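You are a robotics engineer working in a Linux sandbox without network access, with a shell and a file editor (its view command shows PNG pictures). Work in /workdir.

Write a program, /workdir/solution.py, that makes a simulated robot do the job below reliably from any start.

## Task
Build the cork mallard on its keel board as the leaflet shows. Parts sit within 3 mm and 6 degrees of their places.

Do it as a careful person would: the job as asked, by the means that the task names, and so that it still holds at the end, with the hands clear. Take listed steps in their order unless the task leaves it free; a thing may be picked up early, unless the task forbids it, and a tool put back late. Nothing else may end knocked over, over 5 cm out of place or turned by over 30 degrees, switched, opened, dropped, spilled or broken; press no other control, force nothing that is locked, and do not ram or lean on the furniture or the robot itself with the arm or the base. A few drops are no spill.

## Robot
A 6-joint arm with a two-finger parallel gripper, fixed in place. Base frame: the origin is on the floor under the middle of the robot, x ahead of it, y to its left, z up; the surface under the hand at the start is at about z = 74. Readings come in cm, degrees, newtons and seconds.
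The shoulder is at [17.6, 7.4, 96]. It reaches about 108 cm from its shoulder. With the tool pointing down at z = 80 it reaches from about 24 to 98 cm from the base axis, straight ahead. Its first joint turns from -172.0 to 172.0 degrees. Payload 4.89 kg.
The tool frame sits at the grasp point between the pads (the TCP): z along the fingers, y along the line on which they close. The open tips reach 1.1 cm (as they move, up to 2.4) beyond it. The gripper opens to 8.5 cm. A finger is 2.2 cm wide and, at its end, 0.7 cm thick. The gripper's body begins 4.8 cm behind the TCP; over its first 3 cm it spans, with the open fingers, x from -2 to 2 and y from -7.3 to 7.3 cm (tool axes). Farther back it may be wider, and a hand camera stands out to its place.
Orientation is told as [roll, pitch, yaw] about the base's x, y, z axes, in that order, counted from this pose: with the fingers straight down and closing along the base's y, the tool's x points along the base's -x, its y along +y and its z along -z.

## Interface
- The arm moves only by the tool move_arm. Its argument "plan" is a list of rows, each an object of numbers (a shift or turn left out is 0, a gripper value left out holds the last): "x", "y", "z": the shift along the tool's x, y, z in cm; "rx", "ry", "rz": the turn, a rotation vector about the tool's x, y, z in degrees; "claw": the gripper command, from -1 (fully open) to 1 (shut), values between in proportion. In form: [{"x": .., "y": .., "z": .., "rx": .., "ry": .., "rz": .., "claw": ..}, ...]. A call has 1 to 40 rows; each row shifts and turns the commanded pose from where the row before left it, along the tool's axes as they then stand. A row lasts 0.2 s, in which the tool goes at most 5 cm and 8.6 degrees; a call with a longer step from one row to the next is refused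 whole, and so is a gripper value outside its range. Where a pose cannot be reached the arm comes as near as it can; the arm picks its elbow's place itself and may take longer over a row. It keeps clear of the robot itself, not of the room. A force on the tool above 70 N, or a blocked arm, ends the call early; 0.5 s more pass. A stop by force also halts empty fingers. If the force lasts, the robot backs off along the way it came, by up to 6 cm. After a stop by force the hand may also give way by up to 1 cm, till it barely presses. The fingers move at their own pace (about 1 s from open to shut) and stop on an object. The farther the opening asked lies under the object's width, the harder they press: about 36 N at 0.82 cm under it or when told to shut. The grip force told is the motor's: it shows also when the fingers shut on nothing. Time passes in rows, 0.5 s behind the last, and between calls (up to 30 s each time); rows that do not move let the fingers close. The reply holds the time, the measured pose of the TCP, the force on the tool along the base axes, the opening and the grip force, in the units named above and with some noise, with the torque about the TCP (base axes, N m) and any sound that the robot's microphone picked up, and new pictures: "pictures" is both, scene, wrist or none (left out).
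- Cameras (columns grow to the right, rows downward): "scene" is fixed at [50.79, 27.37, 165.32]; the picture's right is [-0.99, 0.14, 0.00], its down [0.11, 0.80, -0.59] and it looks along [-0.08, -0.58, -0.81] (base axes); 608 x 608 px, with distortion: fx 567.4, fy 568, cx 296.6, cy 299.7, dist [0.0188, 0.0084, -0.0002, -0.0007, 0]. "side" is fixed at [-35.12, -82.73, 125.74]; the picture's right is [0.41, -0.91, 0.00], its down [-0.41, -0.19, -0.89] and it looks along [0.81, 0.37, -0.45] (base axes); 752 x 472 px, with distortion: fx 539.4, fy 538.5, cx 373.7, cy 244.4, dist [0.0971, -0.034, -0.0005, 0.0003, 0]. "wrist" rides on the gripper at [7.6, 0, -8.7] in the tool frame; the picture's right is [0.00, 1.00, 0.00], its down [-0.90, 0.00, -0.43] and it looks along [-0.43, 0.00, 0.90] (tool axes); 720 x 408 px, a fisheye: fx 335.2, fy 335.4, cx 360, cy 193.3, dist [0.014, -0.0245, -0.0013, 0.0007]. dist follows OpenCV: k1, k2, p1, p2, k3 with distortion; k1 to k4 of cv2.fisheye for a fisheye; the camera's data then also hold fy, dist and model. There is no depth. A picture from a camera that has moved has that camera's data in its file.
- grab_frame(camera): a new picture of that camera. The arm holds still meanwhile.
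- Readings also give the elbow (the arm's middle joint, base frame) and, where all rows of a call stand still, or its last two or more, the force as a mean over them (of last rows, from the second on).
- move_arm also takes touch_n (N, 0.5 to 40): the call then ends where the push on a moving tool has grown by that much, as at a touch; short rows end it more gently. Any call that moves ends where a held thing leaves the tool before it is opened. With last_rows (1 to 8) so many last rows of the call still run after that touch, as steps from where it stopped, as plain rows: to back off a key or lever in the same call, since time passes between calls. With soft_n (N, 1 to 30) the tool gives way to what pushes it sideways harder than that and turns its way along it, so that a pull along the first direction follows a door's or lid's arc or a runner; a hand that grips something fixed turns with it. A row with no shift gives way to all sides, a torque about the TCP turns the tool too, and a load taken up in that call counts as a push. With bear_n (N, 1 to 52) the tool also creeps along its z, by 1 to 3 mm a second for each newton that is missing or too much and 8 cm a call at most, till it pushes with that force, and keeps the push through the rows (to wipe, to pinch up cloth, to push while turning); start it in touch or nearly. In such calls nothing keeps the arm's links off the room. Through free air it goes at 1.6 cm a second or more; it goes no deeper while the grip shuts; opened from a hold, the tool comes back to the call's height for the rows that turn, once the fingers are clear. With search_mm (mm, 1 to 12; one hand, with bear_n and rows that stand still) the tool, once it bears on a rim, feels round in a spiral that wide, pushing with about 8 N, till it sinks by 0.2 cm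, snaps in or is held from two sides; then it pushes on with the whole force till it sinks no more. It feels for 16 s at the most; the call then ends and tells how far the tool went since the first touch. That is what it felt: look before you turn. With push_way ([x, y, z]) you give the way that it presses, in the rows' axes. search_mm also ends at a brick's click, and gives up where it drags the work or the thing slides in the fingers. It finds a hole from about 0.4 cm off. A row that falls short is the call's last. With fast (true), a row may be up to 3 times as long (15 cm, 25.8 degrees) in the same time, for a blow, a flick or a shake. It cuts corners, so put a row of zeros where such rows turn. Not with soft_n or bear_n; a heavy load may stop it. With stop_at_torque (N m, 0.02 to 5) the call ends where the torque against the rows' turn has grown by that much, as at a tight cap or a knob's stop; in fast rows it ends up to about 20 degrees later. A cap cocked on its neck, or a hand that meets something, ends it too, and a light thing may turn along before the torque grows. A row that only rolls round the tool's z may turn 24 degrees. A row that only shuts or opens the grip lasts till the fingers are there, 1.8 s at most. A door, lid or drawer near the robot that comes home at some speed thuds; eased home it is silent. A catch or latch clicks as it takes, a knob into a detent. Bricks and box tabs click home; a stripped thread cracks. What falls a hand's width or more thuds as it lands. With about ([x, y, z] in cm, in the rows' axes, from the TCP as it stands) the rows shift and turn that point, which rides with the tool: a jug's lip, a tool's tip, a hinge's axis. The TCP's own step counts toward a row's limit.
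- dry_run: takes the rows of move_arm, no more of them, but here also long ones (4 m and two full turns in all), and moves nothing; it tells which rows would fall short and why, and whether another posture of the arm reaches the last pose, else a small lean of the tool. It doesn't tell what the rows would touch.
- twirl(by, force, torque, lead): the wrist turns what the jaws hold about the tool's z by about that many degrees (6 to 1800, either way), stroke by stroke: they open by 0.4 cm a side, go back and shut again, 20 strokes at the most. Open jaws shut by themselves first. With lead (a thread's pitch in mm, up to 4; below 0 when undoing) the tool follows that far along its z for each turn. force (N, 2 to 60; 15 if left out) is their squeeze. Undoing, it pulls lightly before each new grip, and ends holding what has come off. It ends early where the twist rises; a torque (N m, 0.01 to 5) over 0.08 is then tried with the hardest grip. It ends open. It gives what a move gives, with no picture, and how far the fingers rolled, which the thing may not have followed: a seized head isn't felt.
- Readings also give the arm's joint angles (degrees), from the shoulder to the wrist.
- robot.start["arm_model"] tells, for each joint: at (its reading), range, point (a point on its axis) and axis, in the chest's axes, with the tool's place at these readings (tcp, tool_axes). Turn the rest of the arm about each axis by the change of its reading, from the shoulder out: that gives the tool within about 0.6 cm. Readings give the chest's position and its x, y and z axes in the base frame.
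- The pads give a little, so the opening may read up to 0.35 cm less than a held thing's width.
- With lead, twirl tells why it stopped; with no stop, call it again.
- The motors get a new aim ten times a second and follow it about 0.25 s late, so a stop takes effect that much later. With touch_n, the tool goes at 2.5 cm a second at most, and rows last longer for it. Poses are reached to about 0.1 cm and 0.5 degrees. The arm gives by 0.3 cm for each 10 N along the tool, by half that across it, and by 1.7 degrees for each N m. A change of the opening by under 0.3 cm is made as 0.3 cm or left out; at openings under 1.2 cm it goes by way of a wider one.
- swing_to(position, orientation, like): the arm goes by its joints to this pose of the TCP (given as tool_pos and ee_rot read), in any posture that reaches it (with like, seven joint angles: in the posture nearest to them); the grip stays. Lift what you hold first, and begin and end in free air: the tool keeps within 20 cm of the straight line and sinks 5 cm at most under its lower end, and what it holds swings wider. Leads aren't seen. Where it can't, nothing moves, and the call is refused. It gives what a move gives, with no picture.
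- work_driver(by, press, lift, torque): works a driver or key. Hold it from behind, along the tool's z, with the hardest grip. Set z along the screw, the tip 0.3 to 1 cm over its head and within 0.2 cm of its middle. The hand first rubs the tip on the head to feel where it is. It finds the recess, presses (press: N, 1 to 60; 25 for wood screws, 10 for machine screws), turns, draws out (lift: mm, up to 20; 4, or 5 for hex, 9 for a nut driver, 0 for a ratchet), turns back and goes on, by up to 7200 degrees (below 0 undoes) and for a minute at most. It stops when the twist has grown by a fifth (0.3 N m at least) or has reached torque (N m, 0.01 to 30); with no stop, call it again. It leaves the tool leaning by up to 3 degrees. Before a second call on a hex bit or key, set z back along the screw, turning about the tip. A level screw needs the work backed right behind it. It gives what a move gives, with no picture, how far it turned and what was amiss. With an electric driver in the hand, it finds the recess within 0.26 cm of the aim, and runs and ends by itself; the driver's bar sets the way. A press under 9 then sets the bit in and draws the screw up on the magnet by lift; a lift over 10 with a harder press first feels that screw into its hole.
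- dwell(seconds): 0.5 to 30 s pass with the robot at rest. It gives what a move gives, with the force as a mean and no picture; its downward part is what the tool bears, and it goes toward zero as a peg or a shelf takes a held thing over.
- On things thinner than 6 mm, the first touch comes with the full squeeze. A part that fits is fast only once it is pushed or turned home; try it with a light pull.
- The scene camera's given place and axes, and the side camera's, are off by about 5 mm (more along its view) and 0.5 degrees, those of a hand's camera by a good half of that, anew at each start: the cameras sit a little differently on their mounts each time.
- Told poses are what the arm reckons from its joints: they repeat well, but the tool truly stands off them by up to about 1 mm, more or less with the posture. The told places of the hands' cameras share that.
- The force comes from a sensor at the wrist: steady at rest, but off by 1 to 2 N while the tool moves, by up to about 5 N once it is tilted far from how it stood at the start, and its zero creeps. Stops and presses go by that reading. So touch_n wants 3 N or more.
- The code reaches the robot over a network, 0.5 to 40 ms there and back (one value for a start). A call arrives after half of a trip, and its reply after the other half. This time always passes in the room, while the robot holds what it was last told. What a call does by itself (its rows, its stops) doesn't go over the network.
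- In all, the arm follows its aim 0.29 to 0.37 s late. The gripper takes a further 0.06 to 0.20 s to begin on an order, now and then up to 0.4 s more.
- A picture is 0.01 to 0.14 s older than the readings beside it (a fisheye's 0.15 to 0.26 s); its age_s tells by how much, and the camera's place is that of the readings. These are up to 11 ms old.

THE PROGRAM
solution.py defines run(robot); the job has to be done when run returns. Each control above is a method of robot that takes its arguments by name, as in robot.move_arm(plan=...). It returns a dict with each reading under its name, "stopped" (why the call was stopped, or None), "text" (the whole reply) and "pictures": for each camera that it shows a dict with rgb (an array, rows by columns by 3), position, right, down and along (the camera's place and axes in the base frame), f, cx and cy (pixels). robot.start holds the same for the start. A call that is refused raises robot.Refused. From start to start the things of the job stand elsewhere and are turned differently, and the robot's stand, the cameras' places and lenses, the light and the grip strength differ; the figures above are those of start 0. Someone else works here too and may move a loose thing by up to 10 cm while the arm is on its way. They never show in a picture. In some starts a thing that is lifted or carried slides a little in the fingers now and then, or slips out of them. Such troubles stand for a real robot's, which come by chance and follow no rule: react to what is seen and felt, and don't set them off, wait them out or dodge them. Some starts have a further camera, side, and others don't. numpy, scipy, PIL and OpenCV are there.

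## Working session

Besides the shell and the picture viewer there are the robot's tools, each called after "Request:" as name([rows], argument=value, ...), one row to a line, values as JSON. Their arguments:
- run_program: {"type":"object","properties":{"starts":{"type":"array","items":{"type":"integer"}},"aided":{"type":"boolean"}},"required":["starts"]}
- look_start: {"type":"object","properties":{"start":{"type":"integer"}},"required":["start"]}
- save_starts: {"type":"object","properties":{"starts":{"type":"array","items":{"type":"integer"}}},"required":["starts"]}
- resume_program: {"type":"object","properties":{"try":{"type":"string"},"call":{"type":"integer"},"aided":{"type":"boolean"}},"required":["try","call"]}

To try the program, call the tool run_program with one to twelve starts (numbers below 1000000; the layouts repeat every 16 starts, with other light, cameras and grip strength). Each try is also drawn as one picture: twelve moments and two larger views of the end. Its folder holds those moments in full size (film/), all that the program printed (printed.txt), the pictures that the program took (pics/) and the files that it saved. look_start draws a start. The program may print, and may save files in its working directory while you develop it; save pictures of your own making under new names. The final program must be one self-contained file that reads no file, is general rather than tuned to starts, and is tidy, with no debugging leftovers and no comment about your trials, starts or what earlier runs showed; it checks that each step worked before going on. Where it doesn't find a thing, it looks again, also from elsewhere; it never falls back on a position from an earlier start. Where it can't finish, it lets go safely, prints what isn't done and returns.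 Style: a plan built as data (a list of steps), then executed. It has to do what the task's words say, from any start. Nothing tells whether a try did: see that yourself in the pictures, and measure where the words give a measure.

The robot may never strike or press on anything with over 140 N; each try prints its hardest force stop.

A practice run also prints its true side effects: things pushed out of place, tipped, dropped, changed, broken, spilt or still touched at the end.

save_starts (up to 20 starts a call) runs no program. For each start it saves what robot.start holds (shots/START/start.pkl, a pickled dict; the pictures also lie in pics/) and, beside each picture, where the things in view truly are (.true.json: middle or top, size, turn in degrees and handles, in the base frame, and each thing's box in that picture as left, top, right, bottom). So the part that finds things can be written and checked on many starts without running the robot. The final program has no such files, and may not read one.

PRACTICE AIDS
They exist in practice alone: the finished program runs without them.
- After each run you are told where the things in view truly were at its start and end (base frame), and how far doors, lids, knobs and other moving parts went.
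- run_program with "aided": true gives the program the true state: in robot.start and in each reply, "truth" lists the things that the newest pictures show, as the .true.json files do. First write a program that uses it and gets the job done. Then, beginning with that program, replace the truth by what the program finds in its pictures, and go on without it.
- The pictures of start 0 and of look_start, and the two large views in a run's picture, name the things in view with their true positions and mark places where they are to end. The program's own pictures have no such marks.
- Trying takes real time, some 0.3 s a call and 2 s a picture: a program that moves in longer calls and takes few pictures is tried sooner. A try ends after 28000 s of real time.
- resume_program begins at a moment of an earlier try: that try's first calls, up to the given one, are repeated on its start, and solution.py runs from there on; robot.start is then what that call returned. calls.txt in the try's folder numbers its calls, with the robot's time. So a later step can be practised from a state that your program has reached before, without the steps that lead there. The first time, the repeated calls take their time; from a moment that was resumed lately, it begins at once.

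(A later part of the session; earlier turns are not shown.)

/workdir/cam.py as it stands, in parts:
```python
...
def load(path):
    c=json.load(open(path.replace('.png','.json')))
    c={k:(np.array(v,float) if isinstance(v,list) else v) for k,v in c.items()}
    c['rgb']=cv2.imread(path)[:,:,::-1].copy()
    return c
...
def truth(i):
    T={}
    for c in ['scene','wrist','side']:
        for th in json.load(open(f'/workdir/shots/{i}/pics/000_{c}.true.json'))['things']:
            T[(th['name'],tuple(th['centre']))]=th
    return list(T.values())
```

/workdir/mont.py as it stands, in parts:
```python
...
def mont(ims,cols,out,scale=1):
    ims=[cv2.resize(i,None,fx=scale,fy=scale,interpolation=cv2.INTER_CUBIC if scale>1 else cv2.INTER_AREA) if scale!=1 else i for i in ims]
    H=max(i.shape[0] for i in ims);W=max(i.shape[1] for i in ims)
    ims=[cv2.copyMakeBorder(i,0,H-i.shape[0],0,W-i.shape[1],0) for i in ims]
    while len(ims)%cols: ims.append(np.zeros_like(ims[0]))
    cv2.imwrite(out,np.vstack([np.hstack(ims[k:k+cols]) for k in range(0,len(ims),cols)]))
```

```bash
cd /workdir && cat lib0.py shapefit.py m1.py m2.py m3.py cam.py mont.py; cat solution.py
```

```text
import numpy as np, json
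from scipy.spatial.transform import Rotation as Rot
R0=np.diag([-1.,1,-1])
def rot(yaw,pitch=0,roll=0): return Rot.from_euler('xyz',[roll,pitch,yaw],degrees=True).as_matrix()@R0
class Arm:
    def __init__(s,robot):
        s.r=robot; s.take(robot.start); s.claw=-1
    def take(s,o):
        s.o=o; s.p=np.array(o['tool_pos']); e=o['ee_rot']; s.R=rot(e[2],e[1],e[0]); s.q=o['joint angles']
        return o
    def go(s,p,R=None,claw=None,step=4.,hold=2,pictures=None,**kw):
        p=np.array(p,float); R=s.R if R is None else R
        w=Rot.from_matrix(R@s.R.T).as_rotvec()
        n=max(1,int(np.ceil(max(np.linalg.norm(p-s.p)/step,np.degrees(np.linalg.norm(w))/8))))
        if claw is not None: s.claw=claw
        rows=[];Rc=s.R
        for i in range(n):
            d=Rc.T@(p-s.p)/n; r=Rc.T@w/n
            rows.append(dict(zip(['x','y','z','rx','ry','rz','claw'],map(float,[*d,*np.degrees(r),s.claw]))))
            Rc=Rc@Rot.from_rotvec(r).as_matrix()
        rows+=[{'claw':s.claw}]*hold
        if pictures: kw['pictures']=pictures
        o=s.take(s.r.move_arm(plan=rows,**kw))
        print('go',np.round(p,2),'->',o['tool_pos'],o['ee_rot'],'F',o['contact_force'],'w',o['gripper_width'],o['finger_force'],'q',o['joint angles'],o['stopped'],'t',o['clock'])
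        return o
import sys; sys.path.insert(0,'/workdir/src')
from a_vision import *
import cam as C, glob
from mont import mont
MOUNT=np.eye(4);MOUNT[:3,:3]=Rotation.from_matrix(np.array([[0,1,0],[-.9026,0,-.4305],[-.4305,0,.9026]]).T).as_matrix();MOUNT[:3,3]=(7.63,0,-8.66)
def wv(run,n,opening=8.5):
    c=C.load(f'{glob.glob(f"/workdir/runs/{run:03d}_*")[0]}/pics/{n:03d}_wrist.png');v=View(c)
    v=View(c,v.told@inverse(MOUNT),opening);v.raw=c['rgb'];v.name=f'{run}/{n}';return v
def draw(v,camera,shape,place,reach=2.5,S=3,pad=15,size=None,others=()):
    m=match_edges(v,camera,shape,place,reach,others)
    raw=v.raw if hasattr(v,'raw') else np.clip(v.rgb,0,255).astype(np.uint8)
    if m is None: return raw[:,:,::-1].copy()
    p=m['pixels']-m['offset'][:,None]*m['outward']
    lo=np.maximum(p.min(0)-pad,0).astype(int);hi=(p.max(0)+pad).astype(int)
    im=raw[lo[1]:hi[1],lo[0]:hi[0],::-1]
    if size: S=min(size/im.shape[0],size/im.shape[1])
    im=cv2.resize(im,None,fx=S,fy=S,interpolation=cv2.INTER_CUBIC)
    for q,o,w in zip(p,m['offset'],m['weight']):
        col=(0,0,255) if w<.1 else (0,255,0) if abs(o)<.7 else (255,0,255)
        cv2.circle(im,tuple(np.round(((q-lo+.5)*S-.5)*16).astype(int)),16,col,-1,cv2.LINE_AA,4)
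    cv2.putText(im,getattr(v,'name',''),(3,14),0,.5,(0,255,255))
    return im
def shapefit(items,mount,mount_spread,reaches=(6,4,3,2,2)):
    """items: dict(name, build(params, raw)->Shape, params{name:(value,spread)}, place, views)"""
    for reach in reaches:
        keys=[];sp=list(mount_spread);data=[]
        for it in items:
            it['k0']=len(sp);sp+=list(it.get('spread',[.5,.5,0,0,0,3]))+[s for v,s in it['params'].values()]
            P={k:v for k,(v,s) in it['params'].items()}
            sh=it['build'](**P);it['shape']=sh
            off=np.cumsum([0]+[len(p.points) for p in sh.pieces])
            it['dV']=[(it['build'](**{**P,k:P[k]+.01}).points-sh.points)/.01 if it['params'][k][1] else sh.points*0 for k in P]
            for v in it['views']:
                m=match_edges(v,shifted(v.camera(mount),it.setdefault('J',{}).setdefault(v.name,np.zeros(3))),sh,it['place'],reach)
                if m is None: continue
                e=m['edges'];o=off[e[:,12].astype(int)]
                data.append((it,v,m,len(sp),o+e[:,13].astype(int),o+e[:,14].astype(int),e[:,15:16]));sp+=[it.get('jit',0)]*3
        def misses(x):
            out=[];W=[]
            for it in items:
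                k=it['k0'];it['V']=it['shape'].points+sum(a*b for a,b in zip(x[k+6:],it['dV']));it['T']=it['place']@pose(x[k:k+3],x[k+3:k+6])
            for it,v,m,kk,i,j,t in data:
                q=v.pixels(apply(inverse(shifted(v.camera(mount+x[:6]),it['J'][v.name]+x[kk:kk+3]))@it['T'],it['V'][i]*(1-t)+it['V'][j]*t))
                out.append(np.sum((q-m['pixels'])*m['outward'],1));W.append(m['weight'])
            return np.concatenate(out),np.concatenate(W)
        sp=np.array(sp,float);x=settle(misses,np.zeros(len(sp)),sp,max(.7,reach/2.5),6)
        e,w=misses(x)
        for it,v,m,kk,i,j,t in data: it['J'][v.name]=it['J'][v.name]+x[kk:kk+3]
        mount=mount+x[:6]
        for it in items:
            it['place']=it['T'];k=it['k0']+6
            it['params']={n:(v+d,s) for (n,(v,s)),d in zip(it['params'].items(),x[k:])}
    print('mount',mount.round(3),'median',np.median(abs(e[w>.3])).round(3))
    for it in items:
        it['shape']=it['build'](**{k:v for k,(v,s) in it['params'].items()})
        print(it['name'],it['place'][:3,3].round(2),turn_of(it['place']).round(2),{k:round(float(v),3) for k,(v,s) in it['params'].items()})
    return mount
from shapefit import *
def pin(r,x,h,c,cz): return stack((circle(r,x),0),(circle(r,x),h-cz),(circle(r-c,x),h))
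def keel(x0,a,b,e,n,d,hw,h,c,cz,r,hd,p1,p2,rp,hp):
    return Shape(Solid(stack((egg(x0,a,b,e,n),0),(egg(x0,a-.4,b-.3,e,n),-.6)),LIGHT,LIGHT,keep=lambda p:p[:,2]>-.01),
      Solid(stack((oblong(hw,hw,d),0),(oblong(hw,hw,d),h-cz),(oblong(hw-c,hw-c,d),h)),ANY),
      Solid(pin(r,-d,hd,.12,.15),ANY),Solid(pin(rp,p1,hp,.12,.15),SHADE),Solid(pin(rp,p2,hp,.12,.15),SHADE))
def ring(dark):
  def f(x0,a,b,e,n,x1,a1,b1,h,d,hw,r,cx,cl,cw,cc,notch=None,nw=None,nz=None):
    P=[Solid(stack((egg(x0,a,b,e,n),h),(egg(x1,a1,b1,e,n),0)),ANY if notch else WARM,ANY if dark else WARM,keep=(lambda p:(p[:,2]>.01)) if not notch else (lambda p:(p[:,2]<.01)|(p[:,0]>-9.5))),
       Rim(at_height(oblong(hw,hw,d),h),ANY if dark else LIGHT),Rim(at_height(circle(r,-d),nz or h)),Rim(at_height(oblong(cl,cw,cx,cc),h),WARM)]
    if notch: P.append(Rim([(-10,-nw,h),(notch,-nw,h),(notch,nw,h),(-10,nw,h)],closed=False))
    return Shape(*P)
  return f
S=.3
def pp(**k): return {a:(b if isinstance(b,tuple) else (b,S)) for a,b in k.items()}
common=dict(d=8,hw=.75,r=.55,cx=.1,cl=5.7,cw=2.8,cc=1.4)
items=[dict(name='keel',build=keel,params=pp(x0=0,a=12.2,b=5.2,e=.13,n=2.2,d=8,hw=.7,h=8.4,c=(.12,.02),cz=(.15,.02),r=.5,hd=5.8,p1=2.4,p2=-2.6,rp=.38,hp=1.7),place=flat(53.07,-44.43,78.4,-135),spread=[.5,.5,.5,0,0,3],views=[wv(3,n) for n in (14,15,17,18,19,23,27)]+[wv(4,n) for n in (59,60,64,65)]),
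 dict(name='tan',build=ring(0),params=pp(x0=.2,a=12.9,b=5.55,e=.13,n=2.2,x1=(0,0),a1=(12.2,0),b1=(5.25,0),h=1.8,**common),place=flat(17.8,-57.3,74,-135),views=[wv(3,n) for n in (31,32,36)]),
 dict(name='dark',build=ring(1),params=pp(x0=.2,a=12.7,b=5.45,e=.13,n=2.2,x1=(0.2,0),a1=(12.9,0),b1=(5.55,0),h=1.7,**common),place=flat(79.9,-25.9,74,-133),views=[wv(3,n) for n in (50,51,55)]),
 dict(name='notched',build=ring(0),params=pp(x0=0,a=11.5,b=4.9,e=.13,n=2.2,x1=.2,a1=12.5,b1=5.4,h=1.7,**common,notch=-6.3,nw=1.85,nz=.85),place=flat(33.35,-72.15,74,154),views=[wv(3,n) for n in (40,42,46)]),
]
mount=np.load('runs/003_start0/h.npy')
mount=shapefit(items,mount,[.3]*6,(8,6,4,3,2,2))
np.save('mount0.npy',mount)
mont([draw(v,v.camera(mount),it['shape'],it['place'],size=620) for it in items for v in it['views'][::2]],3,'v/a.png')
from shapefit import *
S=.3
def pp(**k): return {a:(b if isinstance(b,tuple) else (b,S)) for a,b in k.items()}
def head(r0,r1,hn,cx,cz,a,b,c,fx,sw,sh,sz,ex,ey,ez,er):
    e=ball((cx,0,cz),(a,b,c),16); 
    ang=np.arange(32)*2*np.pi/32;k=np.sqrt(1-((fx-cx)/a)**2)
    m=ball((0,0,0),(1,1,1),16)[:,0]>.84
    e[m]=np.tile(np.column_stack([np.full(32,fx),b*k*np.cos(ang),cz+c*k*np.sin(ang)]),(m.sum()//32,1))
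    return Shape(Solid(e,GREEN),Solid(stack((circle(r0),0),(circle(r1),hn)),GREEN,keep=lambda p:p[:,2]<2.5),
       Solid(ball((ex,ey,ez),(er,er,er),5),(0.3,-1.2,0)),Solid(ball((ex,-ey,ez),(er,er,er),5),(0.3,-1.2,0)),
       Rim([(fx,-sw,sz-sh),(fx,sw,sz-sh),(fx,sw,sz+sh),(fx,-sw,sz+sh)],(0,1.5,0),(0,1.5,0),EX))
def bill(w,h,x1,w1,h1,x2,w2,h2,x3,w3,h3,tw,th,tz,tl,c):
    body=[(x,s*ww,z) for x,ww,hh in ((0,w,h),(x1,w1,h1),(x2,w2,h2),(x3,w3,h3)) for s in (-1,1) for z in (0,hh)]
    ten=[(x,s*(tw-cc),tz+u*(th-cc)) for x,cc in ((0,0),(-tl+c,0),(-tl,c)) for s in (-1,1) for u in (-1,1)]
    return Shape(Solid(body,WARM,LIGHT),Solid(ten,(1,0,-.4),LIGHT,keep=lambda p:p[:,0]<-.01))
def tail(f,w,x1,x2,w2,x3,w3,x4,w4,h,r):
    half=np.array([(f,w),(x1,w),(x2,w2),(x3,w3),(x4,w4)]);o=np.concatenate([half,half[::-1]*(1,-1)])
    return Shape(Solid(stack((o,0),(o,h)),LIGHT,LIGHT),Rim(at_height(circle(r),h)),Solid(block((-5.7,-.36,1),(-3.8,.36,3))))
def collar(r,h,hw): return Shape(Solid(stack((circle(r),0),(circle(r),h)),LIGHT,LIGHT),Rim(at_height(oblong(hw,hw),h)))
def weight(r,h,hr): return Shape(Solid(stack((circle(r),0),(circle(r),h)),ANY,LIGHT),Rim(at_height(circle(hr),h)))
def back(x0,a,b,x1,a1,b1,h,hw,sx,rw,rz,rf,rf2,rb,rt,rtz,rtw,rz0):
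    o1=egg(x1,a1,b1,.12,2.4)
    half=o1[np.r_[-11:0,0:11]]
    ridge=[(x,s*w,z) for x,w,z in ((rf,rw,rz0),(rf2,rw,rz),(rb,rw,rz),(rb,rw,rz0),(rt,rtw,rtz),(rt+.8,rtw+.15,rz0)) for s in (-1,1)]
    return Shape(Solid(stack((egg(x0,a,b,.12,2.4),0),(egg(x1,a1,b1,.12,2.4),h)),ANY,keep=lambda p:p[:,2]<.01),Rim(at_height(oblong(hw,hw,8),h)),
      Rim(at_height(half[::-1],h),LIGHT,LIGHT,closed=False),Rim([(sx,-2,h+.05),(sx,2,h+.05)],LIGHT,LIGHT,closed=False),
      Solid(ridge,ANY,LIGHT))
A=lambda c,yaw,x:flat(c[0],c[1],74,yaw)@flat(x,0,0)
items=[
 dict(name='head',build=head,params=pp(r0=1.65,r1=1.5,hn=(3,0),cx=.9,cz=3.85,a=2.95,b=1.95,c=1.95,fx=3.45,sw=.63,sh=.43,sz=3.45,ex=1.95,ey=1.75,ez=4.3,er=.25),place=A((68.6,-50.9),54,-.7),views=[wv(3,n) for n in (14,19,100,104,108)]+[wv(4,n) for n in (69,71,72,76,80)]),
 dict(name='bill',build=bill,params=pp(w=1.05,h=1.8,x1=(2,0),w1=1.03,h1=1.05,x2=3.3,w2=.95,h2=.6,x3=3.95,w3=.45,h3=.4,tw=.6,th=.4,tz=.9,tl=1.45,c=(.1,.02)),place=A((55.85,-62.75),-140,-1.3),views=[wv(3,n) for n in (88,91,95,19)]+[wv(4,n) for n in (86,87,91,59)]),
 dict(name='tail',build=tail,params=pp(f=1.6,w=1.8,x1=-5.2,x2=-6.5,w2=1.55,x3=-7.35,w3=1,x4=-7.75,w4=.35,h=1,r=.55),place=A((47,-31.1),-7,3.15),views=[wv(3,n) for n in (68,72,76,14,19)]+[wv(4,n) for n in (95,99)]),
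 dict(name='collar',build=collar,params=pp(r=1.95,h=.9,hw=.76),place=flat(71,-42.5,74,29),views=[wv(3,n) for n in (84,100,104,108,50)]+[wv(4,n) for n in (64,80)]),
 dict(name='weight',build=weight,params=pp(r=1.6,h=1.4,hr=.45),place=flat(37.1,-39.1,74,0),spread=[.5,.5,0,0,0,0],views=[wv(3,n) for n in (80,19,14)]),
 dict(name='back',build=back,params=pp(x0=0,a=11.15,b=4.8,x1=-.3,a1=10,b1=4.4,h=.9,hw=.76,sx=5.6,rw=1.2,rz=3.6,rf=2.3,rf2=1.4,rb=-4.5,rt=-8.8,rtz=3.4,rtw=.3,rz0=2),place=flat(64.1,-13,74,-127),views=[wv(3,n) for n in (59,61,65)]),
]
mount=np.load('mount0.npy')
mount=shapefit(items,mount,[.0001]*6,(8,6,4,3,2,2))
mont([draw(v,v.camera(mount),it['shape'],it['place'],size=310) for it in items[:5] for v in it['views'][-6:]][:24],6,'v/a.png')
it=items[-1]
mont([draw(v,v.camera(mount),it['shape'],it['place'],size=800) for v in it['views'][:2]],2,'v/b.png')
from shapefit import *
S=.3
def pp(**k): return {a:(b if isinstance(b,tuple) else (b,S)) for a,b in k.items()}
def head(r0,r1,hn,cx,cz,a,b,c,fx,sw,sh,sz,ex,ey,ez,er,tone=ANY):
    e=ball((cx,0,cz),(a,b,c),16); 
    ang=np.arange(32)*2*np.pi/32;k=np.sqrt(1-((fx-cx)/a)**2)
    m=ball((0,0,0),(1,1,1),16)[:,0]>.84
    e[m]=np.tile(np.column_stack([np.full(32,fx),b*k*np.cos(ang),cz+c*k*np.sin(ang)]),(m.sum()//32,1))
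    return Shape(Solid(e,tone),Solid(stack((circle(r0),0),(circle(r1),hn)),tone,keep=lambda p:p[:,2]<2.5),
       Solid(ball((ex,ey,ez),(er,er,er),5),(0.3,-1.2,0)),Solid(ball((ex,-ey,ez),(er,er,er),5),(0.3,-1.2,0)),
       Rim([(fx,-sw,sz-sh),(fx,sw,sz-sh),(fx,sw,sz+sh),(fx,-sw,sz+sh)],(0,1.5,0),(0,1.5,0),EX))
def bill(w,h,x1,w1,h1,x2,w2,h2,x3,w3,h3,tw,th,tz,tl,c,z0,e):
    body=[(x,s*(ww-cc),z) for x,ww,hh in ((0,w,h),(x1,w1,h1),(x2,w2,h2),(x3,w3,h3)) for s in (-1,1) for z,cc in ((z0,e),(z0+e,0),(hh-e,0),(hh,e))]
    ten=[(x,s*(tw-cc),tz+u*(th-cc)) for x,cc in ((0,0),(-tl+c,0),(-tl,c)) for s in (-1,1) for u in (-1,1)]
    return Shape(Solid(body,(1,0,-.4)),Solid(ten,(1,0,-.4),LIGHT,keep=lambda p:p[:,0]<-.01))
A=lambda c,yaw,x:flat(c[0],c[1],74,yaw)@flat(x,0,0)
hp=lambda:pp(r0=1.65,r1=1.5,hn=(3,0),cx=.9,cz=3.85,a=2.95,b=1.95,c=1.95,fx=3.45,sw=.63,sh=.43,sz=3.45,ex=1.95,ey=1.75,ez=4.3,er=.25)
hv=[wv(3,n) for n in (14,19,100,104,108)]+[wv(4,n) for n in (69,71,72,76,80)]
items=[
 dict(name='head',jit=.02,build=lambda **k:head(**k,tone=(-.3,0,-1)),params=hp(),place=A((68.6,-50.9),54,-.7),views=hv),
 dict(name='bill',jit=.02,build=bill,params=pp(w=1.05,h=1.8,x1=(2,0),w1=1.03,h1=1.05,x2=3.3,w2=.95,h2=.6,x3=3.95,w3=.45,h3=.4,tw=.6,th=.4,tz=.9,tl=1.45,c=(.1,.02),z0=0,e=(.08,.01)),place=A((55.85,-62.75),-140,-1.3),views=[wv(3,n) for n in (88,91,95,19)]+[wv(4,n) for n in (86,87,91,59)]),
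 dict(name='head',jit=.02,build=lambda **k:head(**k,tone=GREEN),params=hp(),place=A((68.6,-50.9),54,-.7),views=hv),
]
mount=np.load('mount0.npy')
mount=shapefit(items,mount,[.0001]*6,(8,6,4,3,2,2))
mont([draw(v,shifted(v.camera(mount),it['J'][v.name]),it['shape'],it['place'],size=310) for it in items[:2] for v in it['views'][-6:]][:24],6,'v/a.png')
v=hv[7];print(v.raw[150,310:322].tolist()); print(v.raw[190,313:330].tolist())
import numpy as np, cv2, json, pickle
def load(path):
    c=json.load(open(path.replace('.png','.json')))
    c={k:(np.array(v,float) if isinstance(v,list) else v) for k,v in c.items()}
    c['rgb']=cv2.imread(path)[:,:,::-1].copy()
    return c
def axes(c): return np.array([c['right'],c['down'],c['along']],float)
def project(c,P):
    P=np.asarray(P,float); q=(P-c['position'])@axes(c).T
    d=c['dist']
    if c['model']=='fisheye':
        r=np.hypot(q[...,0],q[...,1]); t=np.arctan2(r,q[...,2]); t2=t*t
        s=t*(1+t2*(d[0]+t2*(d[1]+t2*(d[2]+t2*d[3]))))/np.maximum(r,1e-9)
        x,y=q[...,0]*s,q[...,1]*s
    else:
        a,b=q[...,0]/q[...,2],q[...,1]/q[...,2]; r2=a*a+b*b
        k=1+r2*(d[0]+r2*(d[1]+r2*d[4]))
        x=a*k+2*d[2]*a*b+d[3]*(r2+2*a*a); y=b*k+d[2]*(r2+2*b*b)+2*d[3]*a*b
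    return np.stack([c['f']*x+c['cx'],c['fy']*y+c['cy']],-1)
def ray(c,uv):
    uv=np.asarray(uv,float); x=(uv[...,0]-c['cx'])/c['f']; y=(uv[...,1]-c['cy'])/c['fy']; d=c['dist']
    if c['model']=='fisheye':
        td=np.hypot(x,y); t=td.copy()
        for _ in range(20):
            t2=t*t; t=td/(1+t2*(d[0]+t2*(d[1]+t2*(d[2]+t2*d[3]))))
        s=np.sin(t)/np.maximum(td,1e-9); q=np.stack([x*s,y*s,np.cos(t)],-1)
    else:
        a,b=x.copy(),y.copy()
        for _ in range(10):
            r2=a*a+b*b; k=1+r2*(d[0]+r2*(d[1]+r2*d[4]))
            a=(x-2*d[2]*a*b-d[3]*(r2+2*a*a))/k; b=(y-d[2]*(r2+2*b*b)-2*d[3]*a*b)/k
        q=np.stack([a,b,np.ones_like(a)],-1); q/=np.linalg.norm(q,axis=-1,keepdims=True)
    return q@axes(c)
def onplane(c,uv,z):
    r=ray(c,uv); return c['position']+r*((z-c['position'][2])/r[...,2])[...,None]
def tri(obs):
    A=np.zeros((3,3));b=np.zeros(3)
    for c,uv in obs:
        r=ray(c,np.array([uv],float))[0];M=np.eye(3)-np.outer(r,r);A+=M;b+=M@c['position']
    return np.linalg.solve(A,b)
def truth(i):
    T={}
    for c in ['scene','wrist','side']:
        for th in json.load(open(f'/workdir/shots/{i}/pics/000_{c}.true.json'))['things']:
            T[(th['name'],tuple(th['centre']))]=th
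    return list(T.values())
import cv2,sys,glob,numpy as np
def mont(ims,cols,out,scale=1):
    ims=[cv2.resize(i,None,fx=scale,fy=scale,interpolation=cv2.INTER_CUBIC if scale>1 else cv2.INTER_AREA) if scale!=1 else i for i in ims]
    H=max(i.shape[0] for i in ims);W=max(i.shape[1] for i in ims)
    ims=[cv2.copyMakeBorder(i,0,H-i.shape[0],0,W-i.shape[1],0) for i in ims]
    while len(ims)%cols: ims.append(np.zeros_like(ims[0]))
    cv2.imwrite(out,np.vstack([np.hstack(ims[k:k+cols]) for k in range(0,len(ims),cols)]))
import numpy as np, json
from scipy.spatial.transform import Rotation as Rot
R0=np.diag([-1.,1,-1])
def rot(yaw,pitch=0,roll=0): return Rot.from_euler('xyz',[roll,pitch,yaw],degrees=True).as_matrix()@R0
class Arm:
    def __init__(s,robot):
        s.r=robot; s.take(robot.start); s.claw=-1
    def take(s,o):
        s.o=o; s.p=np.array(o['tool_pos']); e=o['ee_rot']; s.R=rot(e[2],e[1],e[0]); s.q=o['joint angles']
        return o
    def go(s,p,R=None,claw=None,step=4.,hold=2,pictures=None,**kw):
        p=np.array(p,float); R=s.R if R is None else R
        w=Rot.from_matrix(R@s.R.T).as_rotvec()
        n=max(1,int(np.ceil(max(np.linalg.norm(p-s.p)/step,np.degrees(np.linalg.norm(w))/8))))
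        if claw is not None: s.claw=claw
        rows=[];Rc=s.R
        for i in range(n):
            d=Rc.T@(p-s.p)/n; r=Rc.T@w/n
            rows.append(dict(zip(['x','y','z','rx','ry','rz','claw'],map(float,[*d,*np.degrees(r),s.claw]))))
            Rc=Rc@Rot.from_rotvec(r).as_matrix()
        rows+=[{'claw':s.claw}]*hold
        if pictures: kw['pictures']=pictures
        o=s.take(s.r.move_arm(plan=rows,**kw))
        print('go',np.round(p,2),'->',o['tool_pos'],o['ee_rot'],'F',o['contact_force'],'w',o['gripper_width'],o['finger_force'],'q',o['joint angles'],o['stopped'],'t',o['clock'])
        return o
def run(robot):
    a=Arm(robot)
    def raw(rows,**kw):
        o=a.take(robot.move_arm(plan=rows,**kw));return o
    a.go([60,-20,96],rot(0))
    for key,st,n in (('x',.03,16),('y',.03,16),('z',.03,12),('rx',.1,12),('ry',.1,12),('rz',.1,10)):
        p0=a.p;e0=np.array(a.o['ee_rot']);L=[]
        for s in [1]*n+[-1]*n:
            o=raw([{key:s*st}])
            L.append(' '.join(f'{v:.2f}' for v in a.R.T@(a.p-p0))+('' if len(key)==1 else '|'+' '.join(f'{v:.1f}' for v in o['ee_rot'])))
        print(key,st,'; '.join(L))
    a.go([60,-20,96],rot(0));a.go([45,-23,85],rot(0))
    for claw in (1,.3,-.2,-1):
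        a.go([45,-23,78],rot(0),claw=claw,hold=6)
        o=raw([{'z':.5}]*8,touch_n=4);print(claw,o['text'][:420].replace('\n','; '))
        o=raw([{'z':0}]*3);print('  still',o['tool_pos'],o['mean force'],o['gripper_width'])
        o=raw([{'z':.2},{'z':0},{'z':0}]);print('  +.2',o['tool_pos'],o['mean force'])
        o=raw([{'z':-2},{'z':0},{'z':0}]);print('  -2',o['tool_pos'],o['mean force'])
    a.go([45,-23,96],rot(0))
```

View /workdir/start0/pics/000_scene.png

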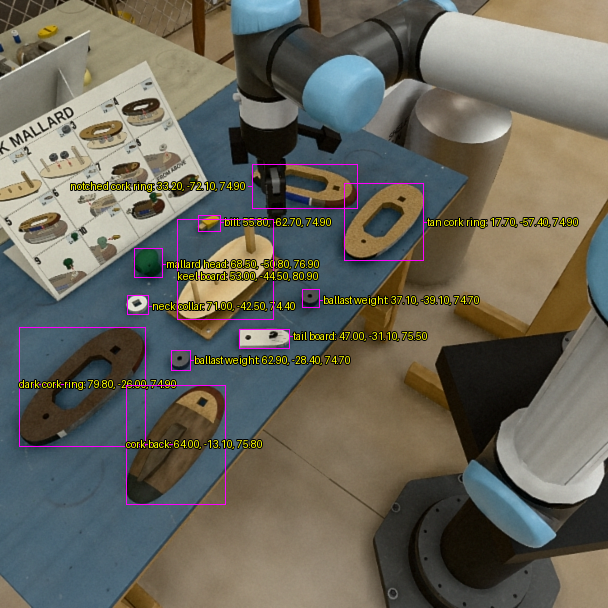

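```bash
cd /workdir && python -c "
from mont import *
mont([cv2.imread(f'shots/{i}/pics/000_scene.png') for i in range(16)],4,'v/a.png',0.7)
import pickle
s=pickle.load(open('shots/0/start.pkl','rb'))
for k,v in s.items():
    if k!='pictures': print(k,v)
import cam
for t in cam.truth(0): print(t)
"; ls runs/003_start0/pics | head -30; ls runs/004_start0/pics/*.png | wc -l
```

```text
stopped None
text clock: 0.0
tool_pos: [44.29, -35.26, 106.22]
ee_rot: [-0.1, -0.1, 0.0]
contact_force: [0.0, 0.0, 0.0]
ft_torque: [0.0, 0.0, 0.0]
gripper_width: 8.5
finger_force: 0.0
joint angles: [-57.5, 2.5, 0.0, 99.3, 102.0, 90.0, -57.5]
elbow: [7.6, -1.19, 138.5]
chest position: [0.0, -0.02, 96.0]
chest axes: [[1.0, 0.0, 0.0], [0.0, 1.0, 0.0], [0.0, 0.0, 1.0]]
clock 0.0
tool_pos [44.29, -35.26, 106.22]
ee_rot [-0.1, -0.1, 0.0]
contact_force [0.0, 0.0, 0.0]
ft_torque [0.0, 0.0, 0.0]
gripper_width 8.5
finger_force 0.0
joint angles [-57.5, 2.5, 0.0, 99.3, 102.0, 90.0, -57.5]
elbow [7.6, -1.19, 138.5]
chest position [0.0, -0.02, 96.0]
chest axes [[1.0, 0.0, 0.0], [0.0, 1.0, 0.0], [0.0, 0.0, 1.0]]
arm_model {'at': [-57.54, 2.55, 0.0, 99.31, 102.01, 90.0, -57.54], 'range': [[-170.0, 170.0], [-95.0, 112.0], [0.0, 0.0], [2.0, 164.0], [-66.0, 273.0], [-170.0, 170.0], [-175.0, 175.0]], 'point': [[6.0, 0.0, 0.0], [17.64, 7.41, 0.0], [17.64, 7.41, 0.0], [7.61, -1.22, 42.46], [28.19, -33.59, 34.4], [38.91, -26.77, 34.4], [44.29, -35.23, 24.43]], 'axis': [[0.0, 0.0, 1.0], [0.8438, 0.5367, 0.0], [0.0, 0.0, 0.0], [0.8438, 0.5367, 0.0], [-0.8438, -0.5367, 0.0], [-0.5367, 0.8438, -0.0026], [0.0013, -0.0022, -1.0]], 'slides': [False, False, False, False, False, False, False], 'tcp': [44.31, -35.27, 10.22], 'tool_axes': [[-1.0, -0.0001, -0.0013], [-0.0001, 1.0, -0.0022], [0.0013, -0.0022, -1.0]]}
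{'name': 'ballast weight', 'centre': [62.9, -28.4, 74.7], 'size': [3.4, 3.2, 1.4], 'yaw': -105.0, 'tilt': 0, 'foot_top_z': [74.0, 75.4], 'box': [325, 215, 340, 227]}
{'name': 'ballast weight', 'centre': [37.1, -39.1, 74.7], 'size': [3.4, 3.2, 1.4], 'yaw': 10.0, 'tilt': 0, 'foot_top_z': [74.0, 75.4], 'box': [308, 277, 326, 293]}
{'name': 'tan cork ring', 'centre': [17.7, -57.4, 74.9], 'size': [25.7, 11.1, 1.8], 'yaw': -135.0, 'tilt': 0, 'foot_top_z': [74.0, 75.8], 'box': [315, 321, 422, 451]}
{'name': 'dark cork ring', 'centre': [79.8, -26.0, 74.9], 'size': [26.0, 11.2, 1.7], 'yaw': -133.0, 'tilt': 0, 'foot_top_z': [74.0, 75.7], 'box': [329, 174, 388, 216]}
{'name': 'notched cork ring', 'centre': [33.2, -72.1, 74.9], 'size': [25.1, 10.8, 1.7], 'yaw': 154.0, 'tilt': 0, 'foot_top_z': [74.0, 75.7], 'box': [423, 309, 553, 394]}
{'name': 'tail board', 'centre': [47.0, -31.1, 75.5], 'size': [9.4, 3.6, 3.0], 'yaw': -7.0, 'tilt': 0, 'foot_top_z': [74.0, 77.0], 'box': [290, 241, 328, 266]}
{'name': 'cork back', 'centre': [64.0, -13.1, 75.8], 'size': [22.3, 9.6, 3.6], 'yaw': -127.0, 'tilt': 0, 'foot_top_z': [74.0, 77.6], 'box': [253, 186, 308, 230]}
{'name': 'neck collar', 'centre': [71.0, -42.5, 74.4], 'size': [3.9, 3.9, 0.9], 'yaw': 29.0, 'tilt': 0, 'foot_top_z': [74.0, 74.9], 'box': [401, 214, 412, 225]}
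{'name': 'mallard head', 'centre': [68.5, -50.8, 76.9], 'size': [5.5, 3.9, 5.8], 'yaw': 54.0, 'tilt': 0, 'foot_top_z': [74.0, 79.8], 'box': [424, 206, 446, 237]}
{'name': 'bill', 'centre': [55.8, -62.7, 74.9], 'size': [5.5, 2.1, 1.8], 'yaw': -140.0, 'tilt': 0, 'foot_top_z': [74.0, 75.8], 'box': [463, 257, 481, 276]}
{'name': 'keel board', 'centre': [53.0, -44.5, 80.9], 'size': [24.4, 10.5, 11.8], 'yaw': -135.0, 'tilt': 0, 'foot_top_z': [75.0, 86.8], 'box': [348, 195, 419, 269]}
000_scene.json
000_scene.png
000_side.json
000_side.png
000_wrist.json
000_wrist.png
003_wrist.json
003_wrist.png
005_wrist.json
005_wrist.png
006_wrist.json
006_wrist.png
007_wrist.json
007_wrist.png
009_wrist.json
009_wrist.png
010_wrist.json
010_wrist.png
014_wrist.json
014_wrist.png
015_wrist.json
015_wrist.png
017_wrist.json
017_wrist.png
018_wrist.json
018_wrist.png
019_wrist.json
019_wrist.png
023_wrist.json
023_wrist.png
19
```

View /workdir/v/a.png

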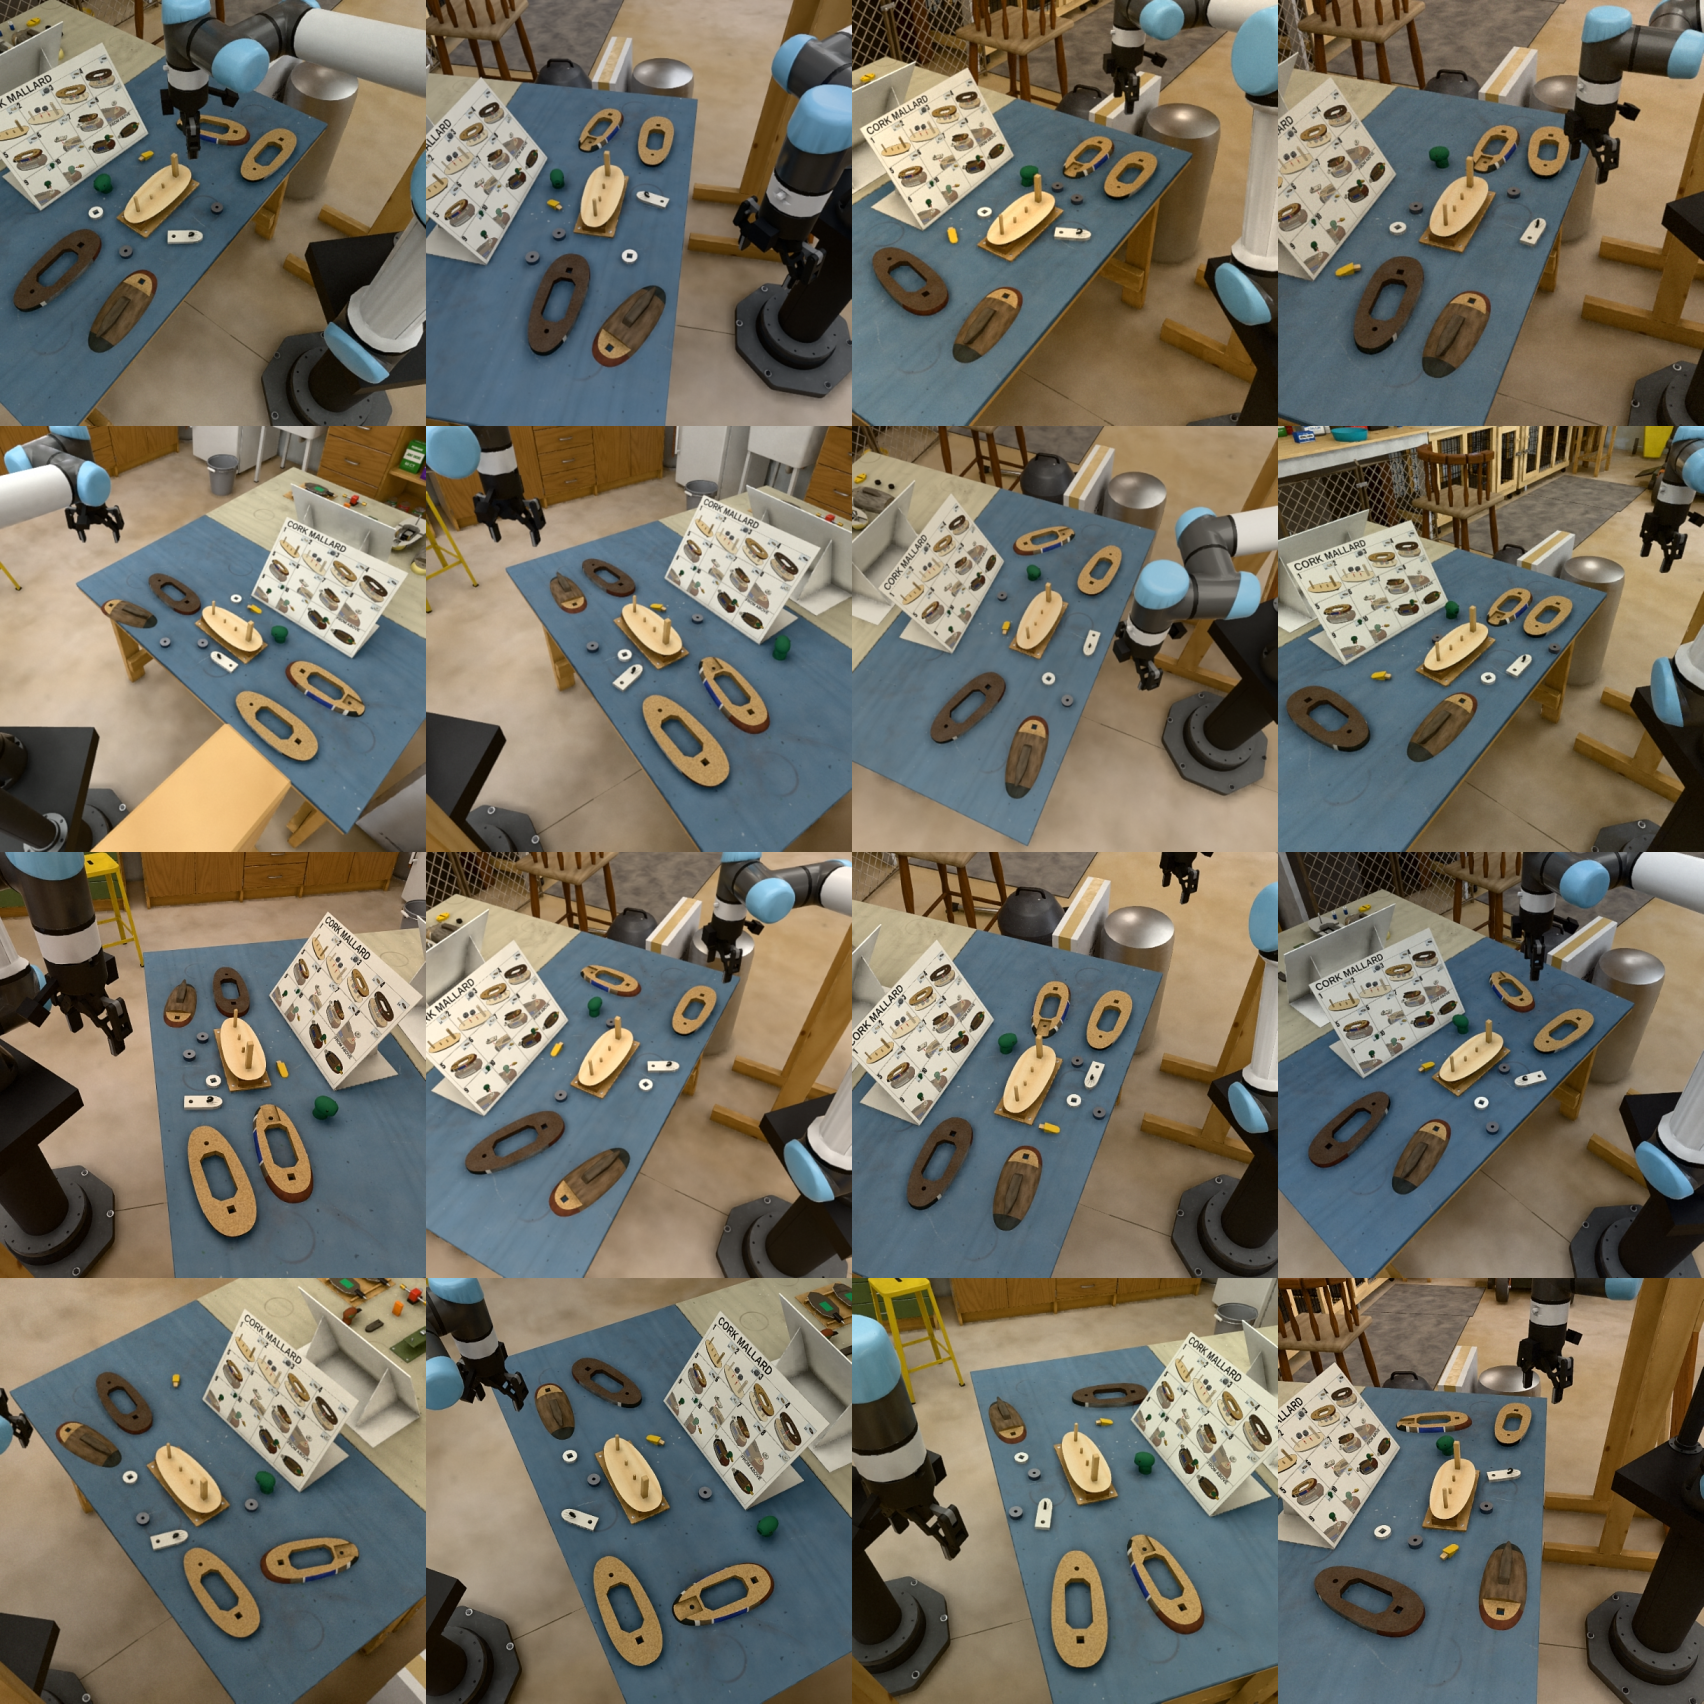

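```bash
cd /workdir && ls runs/003_start0/pics/*wrist.png | xargs -n1 basename | tr '\n' ' '; python -c "
from mont import *
mont([cv2.imread(f'runs/003_start0/pics/{i:03d}_wrist.png') for i in (3,6,14,19,23,32,42,51,61,72,91,104)],3,'v/a.png',0.9)
"
```

```text
000_wrist.png 003_wrist.png 005_wrist.png 006_wrist.png 007_wrist.png 009_wrist.png 010_wrist.png 014_wrist.png 015_wrist.png 017_wrist.png 018_wrist.png 019_wrist.png 023_wrist.png 027_wrist.png 031_wrist.png 032_wrist.png 036_wrist.png 040_wrist.png 042_wrist.png 046_wrist.png 050_wrist.png 051_wrist.png 055_wrist.png 059_wrist.png 061_wrist.png 065_wrist.png 068_wrist.png 072_wrist.png 076_wrist.png 080_wrist.png 084_wrist.png 088_wrist.png 091_wrist.png 095_wrist.png 100_wrist.png 104_wrist.png 108_wrist.png 
```

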